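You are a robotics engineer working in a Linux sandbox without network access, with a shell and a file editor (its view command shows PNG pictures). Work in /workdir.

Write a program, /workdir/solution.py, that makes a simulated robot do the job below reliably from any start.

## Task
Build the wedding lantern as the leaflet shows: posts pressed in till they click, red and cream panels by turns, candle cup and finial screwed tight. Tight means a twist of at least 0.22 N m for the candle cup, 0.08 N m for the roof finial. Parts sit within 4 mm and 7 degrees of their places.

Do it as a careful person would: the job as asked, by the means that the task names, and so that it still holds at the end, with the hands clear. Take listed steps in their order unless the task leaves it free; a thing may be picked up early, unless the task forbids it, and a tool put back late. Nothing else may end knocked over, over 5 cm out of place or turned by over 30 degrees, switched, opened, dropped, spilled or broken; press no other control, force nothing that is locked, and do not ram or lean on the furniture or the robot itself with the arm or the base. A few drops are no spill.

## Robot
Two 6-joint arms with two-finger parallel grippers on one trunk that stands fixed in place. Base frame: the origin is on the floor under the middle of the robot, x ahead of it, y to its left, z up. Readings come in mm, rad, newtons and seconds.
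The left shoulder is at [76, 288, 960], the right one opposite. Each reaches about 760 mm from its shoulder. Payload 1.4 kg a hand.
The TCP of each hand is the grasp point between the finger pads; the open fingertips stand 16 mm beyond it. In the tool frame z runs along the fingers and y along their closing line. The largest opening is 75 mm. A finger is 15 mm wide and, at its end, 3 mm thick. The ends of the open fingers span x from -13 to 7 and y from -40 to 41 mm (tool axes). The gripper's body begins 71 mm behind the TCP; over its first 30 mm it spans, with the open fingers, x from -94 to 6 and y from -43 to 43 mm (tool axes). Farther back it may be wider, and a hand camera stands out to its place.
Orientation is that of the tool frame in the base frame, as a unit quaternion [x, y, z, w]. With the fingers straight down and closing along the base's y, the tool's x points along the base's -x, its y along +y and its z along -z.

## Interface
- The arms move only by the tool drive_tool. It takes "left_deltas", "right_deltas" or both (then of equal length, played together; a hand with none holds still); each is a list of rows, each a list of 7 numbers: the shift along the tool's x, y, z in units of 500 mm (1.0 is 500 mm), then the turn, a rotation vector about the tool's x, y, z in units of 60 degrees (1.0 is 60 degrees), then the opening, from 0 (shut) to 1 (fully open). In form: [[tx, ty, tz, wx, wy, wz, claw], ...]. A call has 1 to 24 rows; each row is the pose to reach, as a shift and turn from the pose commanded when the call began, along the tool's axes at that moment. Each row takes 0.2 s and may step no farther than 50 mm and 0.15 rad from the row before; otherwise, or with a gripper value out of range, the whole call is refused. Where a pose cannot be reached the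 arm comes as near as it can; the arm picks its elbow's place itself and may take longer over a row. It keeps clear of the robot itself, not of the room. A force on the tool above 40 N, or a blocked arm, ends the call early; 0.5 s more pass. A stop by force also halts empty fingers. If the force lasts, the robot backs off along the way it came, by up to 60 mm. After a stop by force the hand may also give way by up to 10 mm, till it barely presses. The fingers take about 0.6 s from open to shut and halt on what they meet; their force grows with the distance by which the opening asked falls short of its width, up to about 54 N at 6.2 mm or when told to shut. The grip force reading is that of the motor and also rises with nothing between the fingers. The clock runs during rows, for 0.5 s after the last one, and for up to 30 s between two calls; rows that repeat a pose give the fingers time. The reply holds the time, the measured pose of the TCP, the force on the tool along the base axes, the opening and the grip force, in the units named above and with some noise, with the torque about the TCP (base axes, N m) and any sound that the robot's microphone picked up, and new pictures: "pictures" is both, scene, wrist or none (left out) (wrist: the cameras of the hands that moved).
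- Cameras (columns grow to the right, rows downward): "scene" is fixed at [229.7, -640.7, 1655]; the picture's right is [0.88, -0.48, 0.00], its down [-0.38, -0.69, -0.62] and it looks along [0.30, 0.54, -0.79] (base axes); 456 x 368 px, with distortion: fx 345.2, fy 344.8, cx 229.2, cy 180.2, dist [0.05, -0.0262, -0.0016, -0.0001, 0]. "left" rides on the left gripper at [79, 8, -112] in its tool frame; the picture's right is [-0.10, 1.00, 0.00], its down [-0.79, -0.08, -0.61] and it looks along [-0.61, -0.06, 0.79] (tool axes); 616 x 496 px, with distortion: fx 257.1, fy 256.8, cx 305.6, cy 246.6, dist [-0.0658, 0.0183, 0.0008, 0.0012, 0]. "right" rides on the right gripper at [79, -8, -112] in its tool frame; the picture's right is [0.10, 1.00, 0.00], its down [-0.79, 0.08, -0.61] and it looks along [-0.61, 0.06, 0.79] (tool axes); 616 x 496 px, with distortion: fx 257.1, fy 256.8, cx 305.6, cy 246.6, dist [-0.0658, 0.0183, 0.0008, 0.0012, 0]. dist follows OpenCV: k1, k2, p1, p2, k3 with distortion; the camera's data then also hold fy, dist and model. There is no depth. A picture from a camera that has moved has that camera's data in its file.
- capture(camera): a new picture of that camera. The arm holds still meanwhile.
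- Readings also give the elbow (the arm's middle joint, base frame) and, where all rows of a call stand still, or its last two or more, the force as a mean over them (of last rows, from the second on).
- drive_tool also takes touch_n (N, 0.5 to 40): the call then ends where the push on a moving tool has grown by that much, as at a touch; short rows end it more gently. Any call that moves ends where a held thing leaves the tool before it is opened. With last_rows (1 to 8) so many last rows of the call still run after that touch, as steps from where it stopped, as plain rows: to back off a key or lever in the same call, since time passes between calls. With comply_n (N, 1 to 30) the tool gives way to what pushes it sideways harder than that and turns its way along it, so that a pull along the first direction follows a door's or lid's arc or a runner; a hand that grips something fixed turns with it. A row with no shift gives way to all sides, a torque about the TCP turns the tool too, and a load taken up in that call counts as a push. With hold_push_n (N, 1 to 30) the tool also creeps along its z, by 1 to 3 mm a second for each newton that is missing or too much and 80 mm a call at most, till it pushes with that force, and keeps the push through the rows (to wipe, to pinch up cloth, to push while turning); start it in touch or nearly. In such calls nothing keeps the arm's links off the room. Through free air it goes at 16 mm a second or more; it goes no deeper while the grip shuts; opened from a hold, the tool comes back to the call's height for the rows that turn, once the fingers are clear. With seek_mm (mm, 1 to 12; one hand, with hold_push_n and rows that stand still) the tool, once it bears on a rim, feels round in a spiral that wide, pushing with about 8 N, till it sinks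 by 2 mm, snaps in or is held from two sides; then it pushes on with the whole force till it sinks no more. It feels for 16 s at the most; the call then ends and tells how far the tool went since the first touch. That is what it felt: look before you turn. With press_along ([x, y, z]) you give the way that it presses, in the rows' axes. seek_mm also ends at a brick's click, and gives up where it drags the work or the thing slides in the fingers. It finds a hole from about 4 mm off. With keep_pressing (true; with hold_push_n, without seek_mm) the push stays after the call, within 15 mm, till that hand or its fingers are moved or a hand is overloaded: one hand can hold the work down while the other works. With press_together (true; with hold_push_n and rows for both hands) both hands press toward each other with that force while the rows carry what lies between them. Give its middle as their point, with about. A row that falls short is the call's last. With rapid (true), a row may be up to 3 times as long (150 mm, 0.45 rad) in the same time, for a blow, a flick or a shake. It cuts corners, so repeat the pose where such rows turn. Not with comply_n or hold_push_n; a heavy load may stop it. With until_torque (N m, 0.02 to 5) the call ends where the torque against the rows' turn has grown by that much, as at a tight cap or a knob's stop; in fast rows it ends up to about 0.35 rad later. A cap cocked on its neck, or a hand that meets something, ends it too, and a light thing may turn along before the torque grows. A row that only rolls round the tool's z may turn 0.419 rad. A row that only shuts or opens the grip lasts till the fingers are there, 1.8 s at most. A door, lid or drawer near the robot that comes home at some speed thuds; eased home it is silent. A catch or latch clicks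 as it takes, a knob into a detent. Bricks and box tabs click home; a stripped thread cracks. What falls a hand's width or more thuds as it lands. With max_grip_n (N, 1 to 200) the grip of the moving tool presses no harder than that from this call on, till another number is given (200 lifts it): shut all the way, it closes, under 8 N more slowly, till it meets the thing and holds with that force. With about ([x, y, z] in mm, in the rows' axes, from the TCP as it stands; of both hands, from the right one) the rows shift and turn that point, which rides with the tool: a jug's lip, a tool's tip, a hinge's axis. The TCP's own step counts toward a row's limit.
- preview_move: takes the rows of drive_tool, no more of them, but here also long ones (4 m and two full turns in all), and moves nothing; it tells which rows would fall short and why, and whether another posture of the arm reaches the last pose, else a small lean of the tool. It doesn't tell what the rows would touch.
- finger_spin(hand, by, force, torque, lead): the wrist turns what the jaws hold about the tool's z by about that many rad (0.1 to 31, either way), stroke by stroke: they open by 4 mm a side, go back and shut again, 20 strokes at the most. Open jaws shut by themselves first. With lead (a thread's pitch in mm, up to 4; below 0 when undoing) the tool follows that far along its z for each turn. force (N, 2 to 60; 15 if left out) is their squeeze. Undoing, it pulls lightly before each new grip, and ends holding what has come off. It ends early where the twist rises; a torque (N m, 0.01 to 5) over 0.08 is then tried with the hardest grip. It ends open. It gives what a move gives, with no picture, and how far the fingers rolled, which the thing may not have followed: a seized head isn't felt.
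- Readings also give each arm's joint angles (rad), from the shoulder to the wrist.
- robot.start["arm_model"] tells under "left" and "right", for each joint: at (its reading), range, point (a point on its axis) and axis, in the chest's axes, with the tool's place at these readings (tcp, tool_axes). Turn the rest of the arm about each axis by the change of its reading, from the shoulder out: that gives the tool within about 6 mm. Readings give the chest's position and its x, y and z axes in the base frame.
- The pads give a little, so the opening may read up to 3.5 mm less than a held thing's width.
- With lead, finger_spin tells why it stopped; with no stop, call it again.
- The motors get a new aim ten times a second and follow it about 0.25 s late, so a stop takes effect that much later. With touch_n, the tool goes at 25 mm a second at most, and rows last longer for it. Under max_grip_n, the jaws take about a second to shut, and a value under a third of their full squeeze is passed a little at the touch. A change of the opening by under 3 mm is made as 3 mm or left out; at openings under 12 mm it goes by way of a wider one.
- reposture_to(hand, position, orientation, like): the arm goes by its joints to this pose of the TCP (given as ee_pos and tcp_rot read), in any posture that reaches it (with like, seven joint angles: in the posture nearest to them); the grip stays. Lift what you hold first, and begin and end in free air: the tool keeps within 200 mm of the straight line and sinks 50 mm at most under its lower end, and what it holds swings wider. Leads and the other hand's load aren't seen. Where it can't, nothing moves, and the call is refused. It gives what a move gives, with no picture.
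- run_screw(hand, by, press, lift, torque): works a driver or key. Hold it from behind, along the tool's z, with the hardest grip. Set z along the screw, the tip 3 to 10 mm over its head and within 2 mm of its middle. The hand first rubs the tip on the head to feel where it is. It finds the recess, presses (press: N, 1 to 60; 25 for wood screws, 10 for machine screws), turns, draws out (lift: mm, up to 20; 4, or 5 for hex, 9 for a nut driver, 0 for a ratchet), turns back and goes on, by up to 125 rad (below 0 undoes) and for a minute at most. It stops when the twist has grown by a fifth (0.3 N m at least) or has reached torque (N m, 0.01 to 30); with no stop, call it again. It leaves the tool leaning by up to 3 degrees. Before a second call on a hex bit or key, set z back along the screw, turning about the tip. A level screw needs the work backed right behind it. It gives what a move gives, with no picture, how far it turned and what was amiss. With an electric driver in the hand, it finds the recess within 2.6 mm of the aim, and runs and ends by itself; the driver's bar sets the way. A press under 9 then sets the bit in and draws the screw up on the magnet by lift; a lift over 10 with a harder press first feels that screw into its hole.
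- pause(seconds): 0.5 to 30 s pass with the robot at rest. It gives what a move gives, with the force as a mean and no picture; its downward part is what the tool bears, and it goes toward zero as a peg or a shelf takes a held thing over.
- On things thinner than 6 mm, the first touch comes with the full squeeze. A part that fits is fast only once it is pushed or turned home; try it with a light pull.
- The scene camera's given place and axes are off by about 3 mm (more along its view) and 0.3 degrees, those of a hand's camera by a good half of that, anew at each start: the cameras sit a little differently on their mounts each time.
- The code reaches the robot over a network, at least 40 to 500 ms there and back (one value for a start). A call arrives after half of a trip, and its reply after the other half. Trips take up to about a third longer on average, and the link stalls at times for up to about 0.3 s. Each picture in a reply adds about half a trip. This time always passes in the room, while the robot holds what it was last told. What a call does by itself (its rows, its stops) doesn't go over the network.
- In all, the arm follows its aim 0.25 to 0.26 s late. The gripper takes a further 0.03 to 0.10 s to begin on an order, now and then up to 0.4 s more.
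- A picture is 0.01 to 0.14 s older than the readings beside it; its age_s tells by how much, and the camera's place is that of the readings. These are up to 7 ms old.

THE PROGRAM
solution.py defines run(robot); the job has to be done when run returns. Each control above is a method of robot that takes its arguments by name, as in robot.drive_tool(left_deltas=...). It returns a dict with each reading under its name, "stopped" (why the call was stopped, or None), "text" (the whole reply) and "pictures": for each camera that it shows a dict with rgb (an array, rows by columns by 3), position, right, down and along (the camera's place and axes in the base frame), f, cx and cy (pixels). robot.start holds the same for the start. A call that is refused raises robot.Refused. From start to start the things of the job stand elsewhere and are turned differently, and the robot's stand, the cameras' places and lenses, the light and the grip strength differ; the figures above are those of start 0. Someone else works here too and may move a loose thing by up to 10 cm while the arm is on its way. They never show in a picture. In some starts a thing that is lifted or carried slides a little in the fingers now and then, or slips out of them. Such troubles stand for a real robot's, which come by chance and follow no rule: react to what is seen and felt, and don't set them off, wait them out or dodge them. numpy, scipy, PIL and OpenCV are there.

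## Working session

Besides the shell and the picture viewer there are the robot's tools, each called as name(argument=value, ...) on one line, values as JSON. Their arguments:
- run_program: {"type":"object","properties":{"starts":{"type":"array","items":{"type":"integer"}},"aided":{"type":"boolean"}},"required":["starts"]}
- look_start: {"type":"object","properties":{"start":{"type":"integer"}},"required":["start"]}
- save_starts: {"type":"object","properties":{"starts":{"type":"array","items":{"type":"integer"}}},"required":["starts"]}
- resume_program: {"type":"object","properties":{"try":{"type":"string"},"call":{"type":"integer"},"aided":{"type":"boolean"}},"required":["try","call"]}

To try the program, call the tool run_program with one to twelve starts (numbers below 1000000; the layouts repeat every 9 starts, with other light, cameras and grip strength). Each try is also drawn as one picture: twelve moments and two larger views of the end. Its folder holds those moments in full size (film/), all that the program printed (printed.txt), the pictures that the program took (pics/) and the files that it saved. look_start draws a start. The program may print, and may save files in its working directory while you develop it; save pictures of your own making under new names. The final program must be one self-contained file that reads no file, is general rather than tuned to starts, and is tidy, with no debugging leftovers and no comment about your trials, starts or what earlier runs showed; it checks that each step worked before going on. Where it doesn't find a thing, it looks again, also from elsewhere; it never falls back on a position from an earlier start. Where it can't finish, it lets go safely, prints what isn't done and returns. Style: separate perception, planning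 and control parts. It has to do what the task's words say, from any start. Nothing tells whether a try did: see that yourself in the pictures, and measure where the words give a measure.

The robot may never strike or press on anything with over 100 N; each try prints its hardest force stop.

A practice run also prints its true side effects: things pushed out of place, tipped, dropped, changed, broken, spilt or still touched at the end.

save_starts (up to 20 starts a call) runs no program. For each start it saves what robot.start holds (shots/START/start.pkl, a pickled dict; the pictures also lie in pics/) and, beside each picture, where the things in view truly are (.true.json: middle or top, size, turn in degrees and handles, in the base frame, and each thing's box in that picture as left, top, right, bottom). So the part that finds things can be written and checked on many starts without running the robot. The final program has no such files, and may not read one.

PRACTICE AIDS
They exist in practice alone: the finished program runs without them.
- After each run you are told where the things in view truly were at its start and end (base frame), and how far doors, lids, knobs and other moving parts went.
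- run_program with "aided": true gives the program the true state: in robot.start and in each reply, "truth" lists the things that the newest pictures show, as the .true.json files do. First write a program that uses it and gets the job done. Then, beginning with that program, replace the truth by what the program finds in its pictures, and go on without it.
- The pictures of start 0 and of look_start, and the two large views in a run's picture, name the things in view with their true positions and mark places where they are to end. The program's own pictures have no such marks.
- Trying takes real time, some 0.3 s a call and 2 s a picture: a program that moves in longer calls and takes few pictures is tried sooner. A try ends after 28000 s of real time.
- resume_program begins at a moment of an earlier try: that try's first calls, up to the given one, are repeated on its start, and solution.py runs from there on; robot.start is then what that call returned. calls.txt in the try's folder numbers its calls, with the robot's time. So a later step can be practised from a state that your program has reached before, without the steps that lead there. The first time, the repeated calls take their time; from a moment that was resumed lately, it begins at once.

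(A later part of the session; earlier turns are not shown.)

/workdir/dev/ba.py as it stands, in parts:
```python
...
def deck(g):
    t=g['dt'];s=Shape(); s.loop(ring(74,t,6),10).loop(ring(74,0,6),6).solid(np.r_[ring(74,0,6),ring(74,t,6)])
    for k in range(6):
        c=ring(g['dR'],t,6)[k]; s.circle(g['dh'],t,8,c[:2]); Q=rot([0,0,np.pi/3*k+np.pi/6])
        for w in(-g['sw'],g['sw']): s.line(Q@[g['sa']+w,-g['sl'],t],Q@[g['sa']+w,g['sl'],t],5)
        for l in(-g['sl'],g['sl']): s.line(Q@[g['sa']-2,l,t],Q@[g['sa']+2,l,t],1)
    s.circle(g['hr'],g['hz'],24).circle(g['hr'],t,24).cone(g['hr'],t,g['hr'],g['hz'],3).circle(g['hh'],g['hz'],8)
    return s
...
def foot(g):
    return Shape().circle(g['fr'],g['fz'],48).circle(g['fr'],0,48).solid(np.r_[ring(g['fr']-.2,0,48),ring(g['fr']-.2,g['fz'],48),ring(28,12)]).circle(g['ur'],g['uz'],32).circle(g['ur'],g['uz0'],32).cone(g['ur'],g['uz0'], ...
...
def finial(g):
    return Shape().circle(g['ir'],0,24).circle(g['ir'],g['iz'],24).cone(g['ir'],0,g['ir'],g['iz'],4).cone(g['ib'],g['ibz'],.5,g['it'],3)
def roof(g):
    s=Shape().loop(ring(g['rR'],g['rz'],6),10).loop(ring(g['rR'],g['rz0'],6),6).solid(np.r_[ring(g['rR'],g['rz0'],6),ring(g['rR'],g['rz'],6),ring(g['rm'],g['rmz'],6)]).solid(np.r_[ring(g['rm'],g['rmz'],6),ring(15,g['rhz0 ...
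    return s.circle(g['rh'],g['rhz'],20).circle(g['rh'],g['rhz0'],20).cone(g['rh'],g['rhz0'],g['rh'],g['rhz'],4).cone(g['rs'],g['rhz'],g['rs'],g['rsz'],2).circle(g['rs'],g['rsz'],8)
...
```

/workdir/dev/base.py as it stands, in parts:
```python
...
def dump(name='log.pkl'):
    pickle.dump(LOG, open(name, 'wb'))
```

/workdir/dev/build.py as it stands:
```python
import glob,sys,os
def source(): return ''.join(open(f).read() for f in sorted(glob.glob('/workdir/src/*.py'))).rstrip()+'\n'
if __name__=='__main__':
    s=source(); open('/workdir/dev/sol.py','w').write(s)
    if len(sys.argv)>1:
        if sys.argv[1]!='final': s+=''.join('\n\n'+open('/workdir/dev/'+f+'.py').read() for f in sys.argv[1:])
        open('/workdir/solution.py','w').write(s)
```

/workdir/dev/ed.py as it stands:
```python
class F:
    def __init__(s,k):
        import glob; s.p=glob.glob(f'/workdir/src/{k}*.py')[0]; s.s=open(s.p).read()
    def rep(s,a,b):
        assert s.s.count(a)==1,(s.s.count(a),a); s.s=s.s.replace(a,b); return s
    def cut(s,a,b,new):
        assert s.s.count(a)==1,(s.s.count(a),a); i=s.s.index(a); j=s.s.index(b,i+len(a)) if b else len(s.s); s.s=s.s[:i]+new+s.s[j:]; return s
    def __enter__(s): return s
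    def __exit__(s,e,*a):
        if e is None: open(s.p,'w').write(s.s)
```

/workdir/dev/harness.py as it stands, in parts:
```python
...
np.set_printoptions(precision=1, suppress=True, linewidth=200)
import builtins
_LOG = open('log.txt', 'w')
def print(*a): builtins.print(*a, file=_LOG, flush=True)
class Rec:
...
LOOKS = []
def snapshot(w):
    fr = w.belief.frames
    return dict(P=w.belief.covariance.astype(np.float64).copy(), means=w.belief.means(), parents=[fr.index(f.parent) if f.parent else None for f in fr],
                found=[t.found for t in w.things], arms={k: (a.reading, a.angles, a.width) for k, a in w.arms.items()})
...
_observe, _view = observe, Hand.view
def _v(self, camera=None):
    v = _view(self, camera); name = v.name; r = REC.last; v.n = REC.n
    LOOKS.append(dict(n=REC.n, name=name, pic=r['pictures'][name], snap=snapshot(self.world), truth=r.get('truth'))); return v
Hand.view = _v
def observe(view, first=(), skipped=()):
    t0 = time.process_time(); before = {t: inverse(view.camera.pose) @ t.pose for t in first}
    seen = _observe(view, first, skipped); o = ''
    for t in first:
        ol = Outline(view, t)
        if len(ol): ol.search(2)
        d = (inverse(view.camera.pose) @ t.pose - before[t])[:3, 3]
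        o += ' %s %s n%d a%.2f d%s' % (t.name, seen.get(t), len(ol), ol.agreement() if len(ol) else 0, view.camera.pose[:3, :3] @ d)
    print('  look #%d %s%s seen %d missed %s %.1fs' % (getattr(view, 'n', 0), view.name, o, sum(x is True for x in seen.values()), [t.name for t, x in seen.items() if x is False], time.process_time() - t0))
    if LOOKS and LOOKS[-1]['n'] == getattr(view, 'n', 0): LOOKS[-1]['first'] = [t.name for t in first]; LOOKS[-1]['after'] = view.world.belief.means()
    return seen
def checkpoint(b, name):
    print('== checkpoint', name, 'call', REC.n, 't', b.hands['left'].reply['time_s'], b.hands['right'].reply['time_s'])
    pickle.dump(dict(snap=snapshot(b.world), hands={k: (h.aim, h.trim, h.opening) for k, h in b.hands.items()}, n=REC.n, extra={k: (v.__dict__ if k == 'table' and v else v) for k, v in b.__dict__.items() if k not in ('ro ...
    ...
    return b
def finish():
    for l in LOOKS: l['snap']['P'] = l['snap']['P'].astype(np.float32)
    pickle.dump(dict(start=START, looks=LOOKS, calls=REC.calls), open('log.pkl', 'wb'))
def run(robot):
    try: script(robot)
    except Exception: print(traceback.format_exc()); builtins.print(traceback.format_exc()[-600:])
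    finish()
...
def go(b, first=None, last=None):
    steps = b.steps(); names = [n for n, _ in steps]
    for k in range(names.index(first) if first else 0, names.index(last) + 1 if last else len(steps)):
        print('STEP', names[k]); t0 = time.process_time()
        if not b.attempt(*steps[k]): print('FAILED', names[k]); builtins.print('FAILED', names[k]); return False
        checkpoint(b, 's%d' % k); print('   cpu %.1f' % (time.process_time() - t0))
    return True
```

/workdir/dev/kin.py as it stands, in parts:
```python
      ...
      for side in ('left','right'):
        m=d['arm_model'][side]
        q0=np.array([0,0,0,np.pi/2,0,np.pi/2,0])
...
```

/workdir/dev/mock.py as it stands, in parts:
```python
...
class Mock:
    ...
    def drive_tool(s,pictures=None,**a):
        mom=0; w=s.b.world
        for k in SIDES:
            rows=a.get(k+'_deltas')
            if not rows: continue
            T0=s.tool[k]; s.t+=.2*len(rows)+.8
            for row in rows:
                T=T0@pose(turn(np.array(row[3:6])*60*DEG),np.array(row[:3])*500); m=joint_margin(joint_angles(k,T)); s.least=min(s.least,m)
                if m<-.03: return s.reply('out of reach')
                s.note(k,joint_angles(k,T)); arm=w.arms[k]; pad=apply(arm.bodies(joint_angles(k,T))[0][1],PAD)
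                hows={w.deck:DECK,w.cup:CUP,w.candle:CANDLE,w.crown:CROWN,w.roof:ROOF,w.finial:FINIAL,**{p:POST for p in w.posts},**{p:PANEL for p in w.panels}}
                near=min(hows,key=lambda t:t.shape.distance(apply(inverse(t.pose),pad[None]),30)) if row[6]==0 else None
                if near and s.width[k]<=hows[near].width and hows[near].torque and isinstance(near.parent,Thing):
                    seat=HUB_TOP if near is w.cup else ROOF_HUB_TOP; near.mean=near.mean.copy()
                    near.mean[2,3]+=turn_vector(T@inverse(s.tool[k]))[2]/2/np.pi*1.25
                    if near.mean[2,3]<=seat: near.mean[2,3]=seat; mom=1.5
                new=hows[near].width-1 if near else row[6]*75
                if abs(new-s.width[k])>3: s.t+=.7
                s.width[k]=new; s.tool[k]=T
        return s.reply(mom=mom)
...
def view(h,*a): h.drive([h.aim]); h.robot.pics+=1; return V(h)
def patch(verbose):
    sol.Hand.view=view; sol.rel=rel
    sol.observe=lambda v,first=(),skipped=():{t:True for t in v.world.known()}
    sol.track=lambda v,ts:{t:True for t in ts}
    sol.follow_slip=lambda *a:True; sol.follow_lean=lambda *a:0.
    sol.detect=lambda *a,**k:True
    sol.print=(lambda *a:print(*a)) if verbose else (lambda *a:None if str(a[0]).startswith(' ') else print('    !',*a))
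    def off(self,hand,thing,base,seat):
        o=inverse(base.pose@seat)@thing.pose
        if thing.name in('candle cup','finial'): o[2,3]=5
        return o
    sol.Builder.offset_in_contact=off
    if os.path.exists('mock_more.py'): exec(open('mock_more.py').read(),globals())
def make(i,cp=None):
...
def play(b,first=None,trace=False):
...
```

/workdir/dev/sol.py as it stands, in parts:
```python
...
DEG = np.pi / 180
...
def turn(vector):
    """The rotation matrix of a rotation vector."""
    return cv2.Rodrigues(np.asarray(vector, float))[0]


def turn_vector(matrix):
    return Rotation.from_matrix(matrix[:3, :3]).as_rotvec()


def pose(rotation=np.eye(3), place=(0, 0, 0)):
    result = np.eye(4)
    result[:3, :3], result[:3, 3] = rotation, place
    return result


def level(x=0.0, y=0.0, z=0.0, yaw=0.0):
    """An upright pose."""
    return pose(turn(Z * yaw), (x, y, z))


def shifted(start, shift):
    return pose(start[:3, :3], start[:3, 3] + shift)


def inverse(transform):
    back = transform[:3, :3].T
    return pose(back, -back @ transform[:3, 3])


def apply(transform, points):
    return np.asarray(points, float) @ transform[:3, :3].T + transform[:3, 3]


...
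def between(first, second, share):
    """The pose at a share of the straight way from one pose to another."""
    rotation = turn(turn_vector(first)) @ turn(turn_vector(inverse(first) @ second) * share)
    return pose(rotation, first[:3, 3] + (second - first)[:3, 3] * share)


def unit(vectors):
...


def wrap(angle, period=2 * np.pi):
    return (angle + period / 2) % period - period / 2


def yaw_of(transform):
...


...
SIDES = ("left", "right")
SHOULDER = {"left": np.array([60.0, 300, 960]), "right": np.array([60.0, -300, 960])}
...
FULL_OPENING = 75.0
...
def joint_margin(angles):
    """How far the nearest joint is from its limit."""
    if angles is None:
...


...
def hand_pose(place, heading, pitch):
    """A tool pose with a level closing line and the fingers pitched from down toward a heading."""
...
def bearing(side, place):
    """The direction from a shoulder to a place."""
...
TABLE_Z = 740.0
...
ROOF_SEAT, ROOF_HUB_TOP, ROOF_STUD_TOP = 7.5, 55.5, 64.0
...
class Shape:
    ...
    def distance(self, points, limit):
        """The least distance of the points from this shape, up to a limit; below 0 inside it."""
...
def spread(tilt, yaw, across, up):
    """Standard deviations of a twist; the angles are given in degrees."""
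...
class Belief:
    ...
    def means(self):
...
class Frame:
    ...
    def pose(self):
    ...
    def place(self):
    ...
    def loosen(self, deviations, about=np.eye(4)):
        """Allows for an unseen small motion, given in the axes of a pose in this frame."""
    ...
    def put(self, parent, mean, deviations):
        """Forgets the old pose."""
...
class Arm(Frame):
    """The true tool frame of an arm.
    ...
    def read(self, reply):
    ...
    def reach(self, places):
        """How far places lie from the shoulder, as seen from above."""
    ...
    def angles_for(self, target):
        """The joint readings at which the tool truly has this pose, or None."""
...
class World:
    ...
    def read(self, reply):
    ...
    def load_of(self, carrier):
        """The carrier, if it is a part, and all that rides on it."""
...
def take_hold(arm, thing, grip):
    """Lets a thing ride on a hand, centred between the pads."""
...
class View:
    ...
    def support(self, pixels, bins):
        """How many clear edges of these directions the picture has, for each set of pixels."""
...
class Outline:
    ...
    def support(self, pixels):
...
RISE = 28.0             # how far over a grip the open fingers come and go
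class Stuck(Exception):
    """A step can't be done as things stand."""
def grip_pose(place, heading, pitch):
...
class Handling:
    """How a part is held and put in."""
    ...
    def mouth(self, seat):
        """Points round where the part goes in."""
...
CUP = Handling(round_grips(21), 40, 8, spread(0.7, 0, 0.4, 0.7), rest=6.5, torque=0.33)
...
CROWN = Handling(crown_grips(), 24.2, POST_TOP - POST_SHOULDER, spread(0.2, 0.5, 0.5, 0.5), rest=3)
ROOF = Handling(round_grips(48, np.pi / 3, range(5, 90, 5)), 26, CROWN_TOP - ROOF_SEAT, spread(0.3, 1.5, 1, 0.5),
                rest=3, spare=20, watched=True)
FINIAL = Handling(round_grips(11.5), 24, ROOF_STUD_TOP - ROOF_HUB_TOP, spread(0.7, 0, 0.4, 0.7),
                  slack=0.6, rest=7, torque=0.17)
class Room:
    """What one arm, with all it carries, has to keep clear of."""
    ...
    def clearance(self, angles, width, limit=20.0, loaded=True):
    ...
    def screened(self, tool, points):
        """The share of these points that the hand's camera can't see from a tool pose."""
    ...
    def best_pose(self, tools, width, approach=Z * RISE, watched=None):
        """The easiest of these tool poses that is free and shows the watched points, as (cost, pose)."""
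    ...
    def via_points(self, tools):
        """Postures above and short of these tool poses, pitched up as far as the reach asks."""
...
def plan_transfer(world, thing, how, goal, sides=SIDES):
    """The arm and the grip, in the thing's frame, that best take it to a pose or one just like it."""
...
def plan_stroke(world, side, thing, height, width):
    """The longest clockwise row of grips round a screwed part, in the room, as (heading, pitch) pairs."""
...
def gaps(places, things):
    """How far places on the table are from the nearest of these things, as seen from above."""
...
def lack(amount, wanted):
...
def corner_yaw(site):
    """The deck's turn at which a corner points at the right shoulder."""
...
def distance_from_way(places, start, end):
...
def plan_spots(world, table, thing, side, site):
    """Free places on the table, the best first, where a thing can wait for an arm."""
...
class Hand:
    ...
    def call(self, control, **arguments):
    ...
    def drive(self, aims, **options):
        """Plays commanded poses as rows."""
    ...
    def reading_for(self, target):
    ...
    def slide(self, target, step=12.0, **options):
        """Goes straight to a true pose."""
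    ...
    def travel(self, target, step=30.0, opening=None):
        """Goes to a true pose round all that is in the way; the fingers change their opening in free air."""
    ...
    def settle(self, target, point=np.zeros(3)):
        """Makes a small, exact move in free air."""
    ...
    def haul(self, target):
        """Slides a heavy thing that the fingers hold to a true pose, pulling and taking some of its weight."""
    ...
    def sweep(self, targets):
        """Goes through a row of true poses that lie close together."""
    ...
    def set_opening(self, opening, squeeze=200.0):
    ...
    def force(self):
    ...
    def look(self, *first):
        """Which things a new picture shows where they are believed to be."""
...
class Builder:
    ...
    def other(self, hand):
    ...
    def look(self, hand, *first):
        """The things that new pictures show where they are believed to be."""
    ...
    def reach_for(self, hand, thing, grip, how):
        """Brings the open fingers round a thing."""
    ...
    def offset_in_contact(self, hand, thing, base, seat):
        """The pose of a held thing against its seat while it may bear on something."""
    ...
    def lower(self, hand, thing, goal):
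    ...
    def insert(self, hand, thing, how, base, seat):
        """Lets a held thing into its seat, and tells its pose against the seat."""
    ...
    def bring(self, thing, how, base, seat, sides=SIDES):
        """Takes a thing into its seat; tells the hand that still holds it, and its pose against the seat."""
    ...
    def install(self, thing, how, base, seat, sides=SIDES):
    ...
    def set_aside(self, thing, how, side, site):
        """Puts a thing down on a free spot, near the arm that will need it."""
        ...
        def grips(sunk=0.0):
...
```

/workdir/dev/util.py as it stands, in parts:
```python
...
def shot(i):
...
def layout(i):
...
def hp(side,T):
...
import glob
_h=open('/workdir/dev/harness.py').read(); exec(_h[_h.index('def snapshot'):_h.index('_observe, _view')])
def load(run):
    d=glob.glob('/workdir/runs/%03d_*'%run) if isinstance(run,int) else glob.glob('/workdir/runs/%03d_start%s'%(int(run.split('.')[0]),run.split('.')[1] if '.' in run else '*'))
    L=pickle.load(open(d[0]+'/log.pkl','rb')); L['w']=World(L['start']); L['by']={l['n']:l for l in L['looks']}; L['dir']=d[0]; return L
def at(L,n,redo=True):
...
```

```bash
cd /workdir/dev; python3 - <<'EOF'
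from ed import F
with F('d') as f:
    f.rep('''        moves = ((samples @ ways).astype(np.float32) @ motion.reshape(-1, 6).T).reshape(len(samples), -1, 2)
        scores = view.support(pixels + moves, bins) * (1 - 0.008 * (samples ** 2).sum(1))
''','''        batches = np.array_split((samples @ ways).astype(np.float32), len(samples) // 500)
        moves = ((batch @ motion.reshape(-1, 6).T).reshape(len(batch), -1, 2) for batch in batches)
        scores = np.concatenate([view.support(pixels + move, bins) for move in moves]) * (1 - 0.008 * (samples ** 2).sum(1))
''')
with F('c') as f:
    f.rep('def take_hold(arm, thing, grip):\n    """Lets a thing ride on a hand, centred between the pads."""','def take_hold(arm, thing, grip, rolls):\n    """Lets a thing ride on a hand, centred between the pads; held by a round part, it may roll between them."""')
    f.rep('''np.array([0.3 * DEG, 0.5 * DEG, 0.3]))
''','''np.array([0.3 * DEG, 0.5 * DEG, 0.3]))
    thing.loosen(spread(0, 5 * rolls, 0, 0))
''')
with F('e') as f:
    f.rep('''    lift: float = 20.0 ''','''    rolls: bool = False         # whether it is held by a round hub
    lift: float = 20.0 ''')
    f.rep("keyed=False, slack=1.0, spare=20)","keyed=False, rolls=True, slack=1.0, rest=3, spare=20)")
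    f.rep("rest=3, spare=20, watched=True)","rolls=True, rest=3, spare=20, watched=True)")
with F('f') as f:
    f.cut('    def drive(self','            self.call(self.robot.drive_tool','''    def drive(self, aims, openings=None, **options):
        """Plays commanded poses as rows, with the present opening of the fingers or one for each."""
        rows, claws = [], []
        for aim, opening in zip(aims, openings or itertools.repeat(self.opening)):
            last = rows[-1] if rows else self.aim
            step = inverse(last) @ aim
            count = int(max(np.linalg.norm(step[:3, 3]) / 45, np.linalg.norm(turn_vector(step)) / 0.14)) + 1
            rows += [between(last, aim, (index + 1) / count) for index in range(count)]
            claws += [float(np.clip(opening / FULL_OPENING, 0, 1))] * count
        for first in range(0, len(rows), 24):
            steps = [inverse(self.aim) @ row for row in rows[first:first + 24]]
            deltas = [[*map(float, step[:3, 3] / 500), *map(float, turn_vector(step) / (60 * DEG)), claw]
                      for step, claw in zip(steps, claws[first:])]
''')
    f.rep('''    def wind(self''','''    def stroke(self, targets):
        """Shuts the open fingers, sweeps through true poses, opens them and comes back."""
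        aims = [self.aim] + [self.reading_for(target) @ self.trim for target in targets]
        self.drive(aims + aims[-1:] + aims[::-1], [0] * (len(aims) + 1) + [self.opening] * len(aims), max_grip_n=200)

    def wind(self''')
with F('g') as f:
    f.rep("take_hold(hand.arm, thing, grip)","take_hold(hand.arm, thing, grip, how.rolls)")
    f.cut("            for allowed in sorted(","            return offset\n",'''            stages = [(how.depth - 5, how.depth - 2)] if how.depth > how.rest + 5 else []
            for height, allowed in stages + [(how.rest - 4.5, how.rest)]:
                self.lower(hand, thing, base.pose @ seat @ level(z=height))
                offset = self.offset_in_contact(hand, thing, base, seat)
                if offset[2, 3] > allowed:
                    raise Stuck(f"the {thing.name} doesn't go in")
''')
    f.cut('''            hand.set_opening(0)
            if heights[-1] > 1.3:''','                thing.loosen(spread(0.1, 0, 0.1, 0.4))','''            if heights[-1] > 1.0:
                for _ in range(1 + (heights[-1] > 2)):
                    hand.stroke(grips(1.0)[1:])
            else:
                hand.set_opening(0)
                tight = hand.wind(grips(1.0)[1:], how.torque)
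                hand.set_opening(how.opening)
                hand.sweep(grips()[::-1] * (not tight))
            if not tight:
''')
EOF
python3 - <<'EOF'
import re
s=open('/workdir/dev/mock.py').read()
s=s.replace("key=lambda t:t.shape.distance(apply(inverse(t.pose),pad[None]),30))","key=lambda t:abs(np.linalg.norm(apply(inverse(t.pose),pad)-Z*hows[t].height)-52*(t is w.crown)))")
open('/workdir/dev/mock.py','w').write(s)
s=open('/workdir/dev/harness.py').read()
s=s.replace("    LOOKS.append(dict(n=REC.n","    flush(); LOOKS.append(dict(n=REC.n")
s=s.replace("    if LOOKS and LOOKS[-1]['n'] == getattr(view, 'n', 0): LOOKS[-1]['first'] = [t.name for t in first]; LOOKS[-1]['after'] = view.world.belief.means()",
"    for l in LOOKS:\n        if l['n'] == getattr(view, 'n', 0): l['first'] = [t.name for t in first]; l['skipped'] = [t.name for t in skipped]; l['after'] = view.world.belief.means(); l['snap'] = snap")
s=s.replace("    seen = _observe(view, first, skipped)","    snap = snapshot(view.world); seen = _observe(view, first, skipped)")
a=s.index("def finish():"); b=s.index("def run(robot)")
s=s[:a]+'''def flush(keep=2):
    os.makedirs('looks', exist_ok=True)
    while len(LOOKS) > keep:
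        l = LOOKS.pop(0); l['snap']['P'] = l['snap']['P'].astype(np.float32); l['pic'] = dict(l['pic'], rgb=cv2.imencode('.png', np.asarray(l['pic']['rgb'], np.uint8))[1])
        pickle.dump(l, open('looks/%04d.pkl' % l['n'], 'wb'))
def finish():
    flush(0); pickle.dump(dict(start=START, calls=REC.calls), open('log.pkl', 'wb'))
'''+s[b:]
s=s.replace("        checkpoint(b, 's%d' % k); print('   cpu %.1f' % (time.process_time() - t0))","        checkpoint(b, 's%d' % k); print('   cpu %.1f' % (time.process_time() - t0), time.strftime('%H:%M:%S'))")
s=s.replace("import builtins\n","import builtins\ncv2.setNumThreads(1)\n")
open('/workdir/dev/harness.py','w').write(s)
s=open('/workdir/dev/util.py').read()
s=s.replace("L['by']={l['n']:l for l in L['looks']}; L['dir']=d[0]; return L","L['by']={l['n']:l for l in L['looks']} if 'looks' in L else Lazy(d[0]); L['dir']=d[0]; return L")
s=s.replace("def load(run):",'''class Lazy:
    def __init__(s,d): s.d=d
    def __iter__(s): return iter(sorted(int(f[-8:-4]) for f in glob.glob(s.d+'/looks/*.pkl')))
    def __getitem__(s,n):
        l=pickle.load(open(s.d+'/looks/%04d.pkl'%n,'rb')); l['pic']['rgb']=cv2.imdecode(l['pic']['rgb'],1); return l
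def load(run):''')
s=s.replace("L=pickle.load(open(d[0]+'/log.pkl','rb'))","L=pickle.load(open((glob.glob(d[0]+'/log.pkl')+glob.glob(d[0]+'/cp_*.pkl'))[0],'rb'))")
open('/workdir/dev/util.py','w').write(s)
EOF
python3 build.py; (python3 mock.py 0 1 2 3 4 > /tmp/m1 2>&1 & python3 mock.py 5 6 7 8 10 > /tmp/m2 2>&1; wait); cat /tmp/m1 /tmp/m2 | uniq -c
```

```text
      1 0
      1   t 1375 calls 707 pics 197 cpu 23 least 0.04 19/9 35/59 299/42 30/58 51/58 19/64 32/49 33/48 30/52 36/49 37/56 37/49 43/63 54/39 57/60 54/31 66/50 53/73 42/58 42/57 300/46
      1 1
      1   t 1444 calls 742 pics 206 cpu 22 least 0.07 19/9 40/45 360/36 31/54 50/58 19/52 32/50 28/50 34/40 32/54 36/58 40/57 43/64 56/37 57/47 58/35 67/47 51/58 42/67 42/51 301/47
      1 2
      1   t 1372 calls 700 pics 191 cpu 23 least 0.08 21/9 35/57 290/40 30/45 64/53 18/63 32/48 29/47 34/40 32/52 37/51 39/56 44/78 51/30 61/47 49/73 55/41 59/60 43/66 43/58 300/47
      1 3
      1   t 1373 calls 695 pics 185 cpu 23 least 0.12 20/9 34/59 291/37 30/50 46/60 18/61 35/56 36/47 36/48 38/51 38/50 40/51 48/65 56/36 60/46 51/62 50/39 56/55 46/62 42/62 298/44
      1 4
      1   t 1386 calls 698 pics 190 cpu 22 least 0.09 20/9 33/54 281/46 30/56 62/65 18/64 34/48 34/36 31/51 37/52 37/57 40/50 45/64 54/35 57/59 60/31 62/48 54/73 42/58 43/49 306/45
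      1 5
      7     ! the roof: no grip reaches the roof
      1   FAILED the roof
      1   t 1028 calls 541 pics 159 cpu 24 least 0.09 19/9 34/55 325/34 30/46 58/46 18/60 32/57 33/48 30/48 34/48 32/55 36/55 44/74 51/33 56/50 49/60 46/31 54/56 46/59
      1 6
      7     ! the finial: a place is out of reach
      1   FAILED the finial
      1   t 1114 calls 584 pics 177 cpu 23 least 0.11 19/9 34/55 293/41 30/61 54/60 23/62 32/60 30/50 35/42 37/52 38/52 39/56 44/71 56/42 57/46 57/32 58/49 54/67 42/61 43/53
      1 7
      1   t 1412 calls 713 pics 193 cpu 21 least 0.07 18/9 39/58 310/33 30/45 66/61 19/62 33/58 33/59 35/37 36/49 37/53 38/53 47/65 57/32 56/60 57/34 56/50 51/73 41/59 43/57 304/45
      1 8
      7     ! the finial: there is no free way for the arm
      1   FAILED the finial
      1   t 1107 calls 567 pics 170 cpu 40 least 0.04 19/9 38/64 333/36 38/46 31/60 19/57 32/55 29/54 35/46 37/54 38/52 40/61 45/62 54/36 55/55 56/35 57/59 54/62 43/59 47/50
      1 10
      1   t 1417 calls 732 pics 201 cpu 21 least 0.09 19/9 40/47 360/37 31/49 48/61 19/53 31/51 28/50 34/41 32/55 36/59 38/58 43/65 44/39 50/55 55/31 66/47 52/66 42/63 41/41 301/48
```

```bash
cd /workdir/dev; cat > /tmp/a.py <<'EOF'
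import sys; sys.path.insert(0,'/workdir/dev')
from mock import *
for i in range(9):
    w=layout(i); print(i,' '.join('%s (%.0f %.0f) L%.0f R%.0f'%(t.name[:6],*t.place[:2],*[np.linalg.norm((t.place-SHOULDER[k])[:2]) for k in SIDES]) for t in (w.foot,w.deck,w.roof,w.crown,w.cup,w.candle)))
print(shot(5)[0]['arm_model']['left'])
patch(False)
for i in (6,8):
    b=make(i); play(b,None,True); w=b.world; print(w.finial.place,w.foot.place, hp('right',w.arms['right'].pose))
EOF
python3 /tmp/a.py 2>&1 | grep -v '\^\^'
```

```text
Traceback (most recent call last):
  File "/workdir/dev/mock.py", line 70, in play
    try: a()
  File "/workdir/dev/sol.py", line 2070, in screw_on
    self.reach_for(hand, thing, inverse(thing.pose) @ grips()[len(stroke) // 2], how)
  File "/workdir/dev/sol.py", line 1838, in reach_for
    hand.travel(shifted(thing.pose @ grip, Z * RISE), opening=how.opening)
  File "/workdir/dev/sol.py", line 1618, in travel
    self.follow(room.route(self.arm.angles_for(target), self.arm.width), step)
  File "/workdir/dev/sol.py", line 1379, in route
    raise Stuck("a place is out of reach")
sol.Stuck: a place is out of reach
Traceback (most recent call last):
  File "/workdir/dev/mock.py", line 70, in play
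    try: a()
  File "/workdir/dev/sol.py", line 2058, in screw_on
    hand, offset = self.bring(thing, how, base, seat, ["right"])
  File "/workdir/dev/sol.py", line 1957, in bring
    hand = self.pick(thing, how, base.pose @ seat, sides)
  File "/workdir/dev/sol.py", line 1864, in pick
    self.reach_for(hand, thing, grip, how)
  File "/workdir/dev/sol.py", line 1838, in reach_for
    hand.travel(shifted(thing.pose @ grip, Z * RISE), opening=how.opening)
  File "/workdir/dev/sol.py", line 1618, in travel
    self.follow(room.route(self.arm.angles_for(target), self.arm.width), step)
  File "/workdir/dev/sol.py", line 1387, in route
    raise Stuck("there is no free way for the arm")
sol.Stuck: there is no free way for the arm
0 foot (599 -68) L653 R587 deck (533 154) L495 R656 roof (696 180) L647 R797 crown (661 361) L604 R893 candle (493 36) L507 R548 candle (460 -56) L535 R469
1 foot (618 -72) L671 R603 deck (561 153) L522 R675 roof (719 133) L680 R789 crown (623 361) L566 R868 candle (482 8) L513 R522 candle (491 -55) L558 R496
2 foot (567 -82) L635 R552 deck (486 120) L462 R598 roof (686 192) L635 R796 crown (529 313) L469 R772 candle (424 10) L465 R478 candle (584 36) L587 R622
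3 foot (572 -97) L648 R551 deck (499 119) L475 R607 roof (685 157) L641 R774 crown (535 305) L475 R769 candle (465 -1) L505 R503 candle (461 -57) L537 R469
4 foot (569 -97) L646 R548 deck (506 119) L481 R612 roof (722 147) L679 R799 crown (546 323) L487 R790 candle (461 -2) L502 R500 candle (453 -72) L541 R454
5 foot (606 -150) L708 R566 deck (565 73) L554 R628 roof (792 138) L750 R853 crown (635 277) L575 R815 candle (513 -51) L573 R517 candle (462 -116) L578 R442
6 foot (603 -55) L649 R596 deck (530 160) L490 R658 roof (714 213) L660 R831 crown (551 350) L494 R815 candle (491 22) L513 R538 candle (463 -132) L591 R437
7 foot (585 -45) L628 R584 deck (505 165) L465 R644 roof (685 207) L632 R805 crown (513 353) L456 R795 candle (464 31) L485 R522 candle (466 -32) L524 R486
8 foot (583 10) L598 R608 deck (491 201) L442 R661 roof (742 285) L682 R899 crown (529 404) L480 R846 candle (476 74) L473 R559 candle (461 -7) L505 R497
{'at': [0.80634, 0.37176, 0.0, 1.46067, 1.3062, 1.57324, 0.80303], 'range': [[-2.58309, 3.01942], [-1.53589, 2.05949], [0.0, 0.0], [0.03491, 3.05433], [-1.53589, 1.53589], [0.03491, 3.10669], [-2.05949, 2.05949]], 'point': [[60.0, 300.0, -40.9], [73.8, 285.5, 0.0], [73.8, 285.5, 0.0], [140.2, 216.3, 246.0], [314.7, 34.3, 240.5], [342.3, 5.6, 166.6], [315.0, 34.1, 131.2]], 'axis': [[0.0, 0.0, -1.0], [0.7218, 0.6921, 0.0], [0.0, 0.0, 0.0], [0.7218, 0.6921, 0.0], [0.7218, 0.6921, 0.0], [0.6921, -0.7218, 0.0029], [-0.0037, 0.0004, 1.0]], 'slides': [False, False, False, False, False, False, False], 'tcp': [271.5, 34.2, 0.1], 'tool_axes': [[-1.0, 0.0034, -0.0037], [0.0034, 1.0, -0.0004], [0.0037, -0.0004, -1.0]]}
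[494.58 -79.17 961.5 ] [494.58 -79.17 740.  ] h-40 p25
[ 553.05 -106.35  740.  ] [450.06 -40.13 740.  ] h+27 p60
```

```bash
cd /workdir/dev; cat > /tmp/a.py <<'EOF'
import sys; sys.path.insert(0,'/workdir/dev')
from mock import *
patch(False)
b=make(8); play(b,None,True); w=b.world
goal=w.roof.pose@level(z=ROOF_HUB_TOP)
for sides in (['right'],['left']):
  side,grip=plan_transfer(w,w.finial,FINIAL,goal,sides); print(side)
  if side:
    T=w.finial.pose@grip; print(hp(side,T)); room=Room(w,side)
    for up in (0,14,28,50,80,120,170):
        q=room.arm.angles_for(shifted(T,Z*up)); print(up,q is not None and (q/DEG, room.clearance(q,40)))
    print(room.clearance(room.arm.angles,room.arm.width),room.arm.width, len(room.via_points([room.arm.pose])),len(room.via_points([shifted(T,Z*28)])))
    print(w.arms['left'].place,w.arms['right'].place)
EOF
python3 /tmp/a.py 2>&1 | grep -v '\^\^' | tail -22
```

```text
    hand = self.pick(thing, how, base.pose @ seat, sides)
  File "/workdir/dev/sol.py", line 1864, in pick
    self.reach_for(hand, thing, grip, how)
  File "/workdir/dev/sol.py", line 1838, in reach_for
    hand.travel(shifted(thing.pose @ grip, Z * RISE), opening=how.opening)
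  File "/workdir/dev/sol.py", line 1618, in travel
    self.follow(room.route(self.arm.angles_for(target), self.arm.width), step)
  File "/workdir/dev/sol.py", line 1387, in route
    raise Stuck("there is no free way for the arm")
sol.Stuck: there is no free way for the arm
right
h+49 p30
0 (array([ 18.51,  60.43,  65.14,  30.09,  67.47, -47.92]), np.float64(2.916783712280676))
14 (array([ 18.49,  59.01,  64.54,  32.12,  67.46, -47.94]), np.float64(1.0950204132107757))
28 (array([ 18.47,  57.7 ,  63.72,  34.26,  67.46, -47.96]), np.float64(-5.846214657334258))
50 (array([ 18.44,  55.91,  61.95,  37.83,  67.45, -47.99]), np.float64(-8.075163490262412))
80 (array([ 18.4 ,  54.04,  58.51,  43.16,  67.44, -48.03]), np.float64(2.970764609560092))
120 (array([ 18.35,  52.82,  51.63,  51.28,  67.42, -48.08]), np.float64(10.148850404499761))
170 (array([ 18.29,  54.81,  36.5 ,  64.45,  67.4 , -48.15]), np.float64(15.845538700236382))
20.0 40.0 14 7
[ 355.43  352.1  1000.01] [ 356.26 -146.43 1007.51]
None
```

```bash
cd /workdir/dev; python3 - <<'EOF'
from ed import F
with F('e') as f:
    f.rep('''def alike(shape''','''def eaves_grips():
    """Grips from above and below on the roof's edge, with the lower fingertip just off the table."""
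    return [(0.0, [level(yaw=(index + 0.5) * np.pi / 3) @ hand_pose((-59.5, 0, 14), 0, 65 * DEG) @ level(yaw=roll)])
            for index in range(6) for roll in (-np.pi / 2, np.pi / 2)]


def alike(shape''')
    f.rep('''FINIAL = Handling(''','''EAVES = Handling(eaves_grips(), 10, 0, np.zeros(6), squeeze=8, spare=10, sideways=True)
FINIAL = Handling(''')
    f.rep('''    lift: float = 20.0 ''','''    sideways: bool = False      # whether the fingers come from the side, not from above
    lift: float = 20.0 ''')
    f.rep('''    def approach(self, seat):''','''    def retreat(self, tool):
        """From a grip to where the open fingers are clear of the part."""
        return RISE * (-unit(tool[:3, 2] * [1, 1, 0]) + 0.2 * Z if self.sideways else Z)

    def approach(self, seat):''')
    f.rep('''for tool in (tools[index], raised))
''','''
                      for tool in (tools[index], *([] if how.sideways else [raised]), shifted(tools[index], how.retreat(tools[index]))))
''')
    f.rep("def best_pose(self, tools, width, approach=Z * RISE, watched=None):","def best_pose(self, tools, how, seat=None):")
    f.rep('''that is free and shows the watched points, as (cost, pose)."""
        best = np.inf, None
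''','''for taking a part, or for putting it into a seat in plain view, as (cost, pose)."""
        best, approach, width = (np.inf, None), Z * RISE if seat is None else how.approach(seat), how.opening
''')
    f.rep('''            if watched is not None:
                cost += 2 * self.screened(raised, watched)''','''            if seat is not None:
                cost += 2 * self.screened(raised, how.mouth(seat))''')
    f.rep("how.opening, how.approach(goal), how.mouth(goal))[0]","how, goal)[0]")
    f.rep("for grip in group], how.opening)","for grip in group], how)")
    f.cut('def plan_stroke(','def gaps(','''def plan_stroke(world, thing, how):
    """The arm and the best clockwise row of grips round a screwed part, in the room, as (heading, pitch) pairs."""
    best, place = (3, None, []), thing.place + Z * how.height
    for side, pitch in itertools.product(SIDES, np.arange(10, 65, 5) * DEG):
        room, run = Room(world, side, [thing], with_other_arm=False), []
        for heading in bearing(side, place) + np.arange(55, -56, -5) * DEG:
            angles = room.arm.angles_for(grip_pose(place, heading, pitch))
            if joint_margin(angles) < 0.12 or room.clearance(angles, how.opening, 8.0) < 4:
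                run = []
                continue
            run = run + [(heading, min(angles[2] / Arm.STRETCHED, 1) ** 2)]
            score = sum(ease for _, ease in run) - pitch / (8 * DEG)
            if score > best[0] and room.best_pose([grip_pose(place, run[len(run) // 2][0], pitch)], how)[0] < np.inf:
                best = score, side, [(heading, pitch) for heading, _ in run]
    if best[1] is None:
        raise Stuck(f"there is no room to turn the {thing.name}")
    return best[1:]


''')
    f.rep("best, place = (3, None, [])","best, place = (-4, None, [])")
    f.rep("or math.dist(thing.place, site) < size + 100","or math.dist(thing.place, site) < max(size + 100, 160)")
    f.rep("def plan_spots(world, table, thing, side, site):","def plan_spots(world, table, thing, site):")
    f.rep("can wait for an arm","can wait for the left arm")
    f.rep("world.arms[side].reach(places) / 100",'world.arms["left"].reach(places) / 100')
    f.rep('''    spots = []
''','''    for other in (world.crown, world.roof):
        if other in others:
            costs += lack(distance_from_way(places, SHOULDER["left"] * [1, 1, 0] + Z * TABLE_Z, other.place), size + 90) / 1500
    spots = []
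''')
with F('g') as f:
    f.rep("best_pose(tools, how.opening, how.approach(seat), how.mouth(seat))","best_pose(tools, how, seat)")
    f.rep("hand.travel(shifted(thing.pose @ grip, Z * RISE), opening=how.opening)","away = how.retreat(thing.pose @ grip)\n        hand.travel(shifted(thing.pose @ grip, away), opening=how.opening)")
    f.rep("hand.slide(shifted(thing.pose @ grip, Z * 3), 8)","if how.sideways:\n            hand.settle(shifted(thing.pose @ grip, away * [0.7, 0.7, 0]))\n        hand.slide(shifted(thing.pose @ grip, away / 9), 8)")
    f.rep("def set_aside(self, thing, how, side, site):","def set_aside(self, thing, how, site):")
    f.rep("self.table, thing, side, site)","self.table, thing, site)")
    f.rep('''for thing, how, side in ((world.finial, FINIAL, "right"), (world.roof, ROOF, "left"), (world.crown, CROWN, "left")):''','for thing, how in ((world.finial, FINIAL), (world.roof, ROOF), (world.crown, CROWN)):')
    f.rep("self.set_aside(thing, how, side, site)","self.set_aside(thing, how, site)")
    f.cut("            self.drag(site)\n","    def put_post",'''            yaw = yaw_of(world.deck.pose)
            move = level(*site, yaw + wrap(corner_yaw(site) - yaw, np.pi / 3)) @ inverse(level(*world.foot.place, yaw))
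            self.drag(world.cup, CUP, move)

    def drag(self, handle, how, move):
        """Slides a thing over the table by one of its parts."""
        side, grip = plan_transfer(self.world, handle, how, move @ handle.pose)
        if side is None:
            raise Stuck(f"no grip reaches the {handle.name}")
        hand, thing = self.hands[side], handle.root
        self.reach_for(hand, handle, grip, how)
        print("   drag width", hand.set_opening(0, how.squeeze))
        in_hand = inverse(hand.arm.pose) @ thing.pose
        try:
            hand.haul(move @ hand.arm.pose, 6.0 * (thing is self.world.foot))
        finally:
            end = hand.arm.pose @ in_hand
            thing.put(None, level(*end[:2, 3], TABLE_Z, yaw_of(end)), spread(0.1, 3, 5, 0.3))
            hand.set_opening(how.opening)
        hand.slide(shifted(hand.arm.pose, how.retreat(hand.arm.pose)), 8)
        hand.look(*self.world.load_of(thing))

    def put_roof(self):
        roof, arm = self.world.roof, self.world.arms["left"]
        if roof.parent is None and roof.found and arm.reach(roof.place) > 700:
            self.drag(roof, EAVES, level(*turn(Z * bearing("left", roof.place)) @ X * (675 - arm.reach(roof.place))))
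        self.install(roof, ROOF, self.world.crown, level(z=ROOF_SEAT))

''')
    f.rep('''step(self.install, world.roof, ROOF, world.crown, level(z=ROOF_SEAT)))''','self.put_roof)')
    f.rep('''self.bring(thing, how, base, seat, ["right"])
            axis''','''self.bring(thing, how, base, seat)
            axis''')
    f.rep('''        hand = self.hands["right"]
        stroke = plan_stroke(self.world, hand.side, thing, how.height, how.opening)
        print("   stroke", len(stroke)''','''        side, stroke = plan_stroke(self.world, thing, how)
        hand = self.hands[side]
        print("   stroke", side, len(stroke)''')
with F('f') as f:
    f.rep("def haul(self, target):","def haul(self, target, force):")
    f.rep("Slides a heavy thing that the fingers hold to a true pose, pulling and taking some of its weight.","Slides a thing that the fingers hold to a true pose, pulling and lifting with a force.")
    f.rep("6 * unit(way) + 6 * Z","force * (unit(way) + Z)")
EOF
sed -i "s/None if str(a\[0\]).startswith(' ') else/None if str(a[0]).startswith(' ') and 'stroke' not in a[0] else/" mock.py
python3 build.py; (python3 mock.py 0 1 2 3 4 14 > /tmp/m1 2>&1 & python3 mock.py 5 6 7 8 10 17 > /tmp/m2 2>&1; wait); cat /tmp/m1 /tmp/m2 | uniq -c
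```

```text
      1 0
      1     !    stroke right 17 35.0
      1     !    stroke right 23 10.0
      1     !    stroke right 23 25.0
      1   t 1341 calls 679 pics 193 cpu 28 least 0.04 19/9 35/59 284/34 30/58 52/58 21/64 32/49 33/48 30/52 36/49 37/56 37/49 43/63 54/39 57/60 54/31 66/50 53/73 42/58 42/57 278/53
      1 1
      1     !    stroke left 17 59.99999999999999
      1     !    stroke right 23 10.0
      1     !    stroke right 23 29.999999999999996
      1   t 1384 calls 695 pics 194 cpu 27 least 0.07 19/9 40/45 314/37 39/58 50/58 20/52 32/50 28/50 34/40 32/54 36/58 40/57 43/64 56/37 57/47 58/35 67/47 51/57 42/67 42/51 278/50
      1 2
      1     !    stroke right 21 25.0
      1     !    stroke right 23 10.0
      1     !    stroke right 23 25.0
      1   t 1332 calls 666 pics 187 cpu 29 least 0.08 21/9 35/57 271/36 30/45 64/53 19/63 32/48 29/47 34/40 32/52 37/51 39/56 44/78 51/30 61/47 49/73 55/41 59/60 43/66 43/58 278/53
      1 3
      1     !    stroke right 23 35.0
      1     !    stroke right 23 10.0
      1     !    stroke right 23 25.0
      1   t 1337 calls 659 pics 181 cpu 29 least 0.12 20/9 34/59 269/48 30/60 53/56 20/62 35/56 36/47 36/48 38/51 38/50 40/51 48/65 56/36 60/46 51/62 50/39 55/55 46/62 42/62 278/50
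      1 4
      1     !    stroke right 20 25.0
      1     !    stroke right 23 10.0
      1     !    stroke right 23 25.0
      1   t 1352 calls 667 pics 188 cpu 29 least 0.09 20/9 33/54 272/36 30/55 64/55 19/64 33/48 34/36 31/51 37/52 37/57 40/50 45/64 54/35 57/59 60/31 62/48 54/73 40/58 43/49 279/52
      1 14
      1     !    stroke right 12 29.999999999999996
      1     !    stroke right 23 10.0
      7     ! the roof: no grip reaches the roof
      1   FAILED the roof
      1   t 1045 calls 558 pics 167 cpu 22 least 0.11 19/9 34/63 336/39 30/52 51/60 20/60 32/56 28/47 34/36 31/48 37/55 39/54 44/68 52/33 66/61 49/70 46/33 53/58 45/63
      1 5
      1     !    stroke right 14 29.999999999999996
      1     !    stroke right 23 10.0
      7     ! the roof: no grip reaches the roof
      1   FAILED the roof
      1   t 1017 calls 540 pics 158 cpu 21 least 0.09 19/9 34/55 320/36 30/56 51/62 19/60 33/54 33/48 30/48 34/48 32/55 36/55 44/74 51/33 56/50 49/60 46/31 54/56 46/59
      1 6
      1     !    stroke right 23 40.0
      1     !    stroke right 23 10.0
      1     !    stroke right 23 25.0
      1   t 1342 calls 675 pics 187 cpu 27 least 0.11 19/9 34/55 272/35 30/69 55/61 24/62 32/60 30/50 35/42 37/52 38/52 39/56 44/71 56/42 57/46 57/32 58/49 54/67 42/61 43/53 281/52
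      1 7
      1     !    stroke left 23 59.99999999999999
      1     !    stroke right 23 10.0
      1     !    stroke right 23 25.0
      1   t 1365 calls 668 pics 187 cpu 28 least 0.07 18/9 39/58 285/33 38/57 66/60 20/62 33/58 31/59 35/37 36/49 37/53 38/53 47/65 57/31 56/60 57/34 56/50 51/73 40/58 43/57 277/51
      1 8
      1     !    stroke left 23 50.0
      1     !    stroke right 23 10.0
      1     !    stroke right 23 25.0
      1   t 1381 calls 681 pics 187 cpu 28 least 0.04 19/9 38/64 266/45 30/62 75/61 34/58 32/56 29/56 35/47 37/54 38/39 40/61 45/69 54/37 57/55 56/31 60/42 54/63 43/59 47/50 287/47
      1 10
      1     !    stroke left 17 59.99999999999999
      1     !    stroke right 23 10.0
      1     !    stroke right 23 29.999999999999996
      1   t 1358 calls 685 pics 189 cpu 28 least 0.09 19/9 40/47 314/39 39/63 48/63 20/53 32/51 28/50 34/41 32/55 36/59 38/58 43/65 44/39 50/55 55/31 66/47 52/66 42/63 41/41 279/50
      1 17
      1     !    stroke left 23 50.0
      1     !    stroke right 23 10.0
      1     !    stroke right 23 29.999999999999996
      1   t 1370 calls 674 pics 187 cpu 28 least 0.09 19/9 37/65 266/46 30/63 74/58 33/54 32/52 29/51 35/41 36/50 37/44 40/57 45/65 54/39 56/56 57/31 61/40 52/59 43/60 47/51 279/51
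```

```bash
cd /workdir/dev; python3 - <<'EOF'
from ed import F
with F('e') as f:
    f.rep("@ level(yaw=roll)])","@ level(z=-16, yaw=roll)])")
    f.rep("""The arm and the best clockwise row of grips round a screwed part, in the room, as (heading, pitch) pairs.""","""The arm, the first and last heading and the pitch of the best clockwise stroke round a screwed part.""")
    f.rep("best = score, side, [(heading, pitch) for heading, _ in run]","best = score, side, run[0][0], heading, pitch")
    f.rep("(-4, None, [])","(-4, None)")
with F('g') as f:
    f.cut("        side, stroke = plan_stroke(","        heights, tight","""        side, first, last, pitch = plan_stroke(self.world, thing, how)
        hand, middle = self.hands[side], (first + last) / 2
        print("   stroke", side, round((first - last) / DEG), round(pitch / DEG))

        def grips(start, end, step=7.9 * DEG, sunk=0.0):
            headings = np.linspace(start, end, int(np.ceil(abs(end - start) / step)) + 1)
            return [grip_pose(thing.place + Z * (how.height - sunk), heading, pitch) for heading in headings]

        self.reach_for(hand, thing, inverse(thing.pose) @ grips(middle, middle)[0], how)
        hand.sweep(grips(middle, first))
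""")
    f.rep("hand.stroke(grips(1.0)[1:])","hand.stroke(grips(first, last, sunk=1.0)[1:])")
    f.rep("hand.wind(grips(1.0)[1:], how.torque)","hand.wind(grips(first, last, 5 * DEG, 1.0)[1:], how.torque)")
    f.rep("hand.sweep(grips()[::-1] * (not tight))","hand.sweep(grips(last, first) * (not tight))")
    f.rep("hand.settle(grips()[0])","hand.settle(grips(first, first)[0])")
    f.rep("hand.slide(grips()[len(stroke) // 2], 30)","hand.slide(grips(middle, middle)[0], 30)")
EOF
python3 build.py; (python3 mock.py 14 > /tmp/m1 2>&1 & python3 mock.py 5 > /tmp/m2 2>&1; wait); cat /tmp/m1 /tmp/m2 | uniq -c
```

```text
      1 14
      1     !    stroke right 55 30
      1     !    stroke right 110 10
      1     !    stroke right 110 25
      1   t 1322 calls 701 pics 198 cpu 26 least 0.11 19/9 34/63 287/39 30/53 51/60 19/60 32/56 28/47 34/36 31/48 37/55 39/54 44/68 52/33 66/61 49/70 46/33 53/58 45/63 70/56 251/50
      1 5
      1     !    stroke right 65 30
      1     !    stroke right 110 10
      1     !    stroke right 110 25
      1   t 1291 calls 689 pics 189 cpu 26 least 0.09 19/9 34/55 273/36 30/57 51/62 19/60 33/54 33/48 30/48 34/48 32/55 36/55 44/74 51/33 56/50 49/60 46/31 54/56 46/59 71/58 246/49
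```

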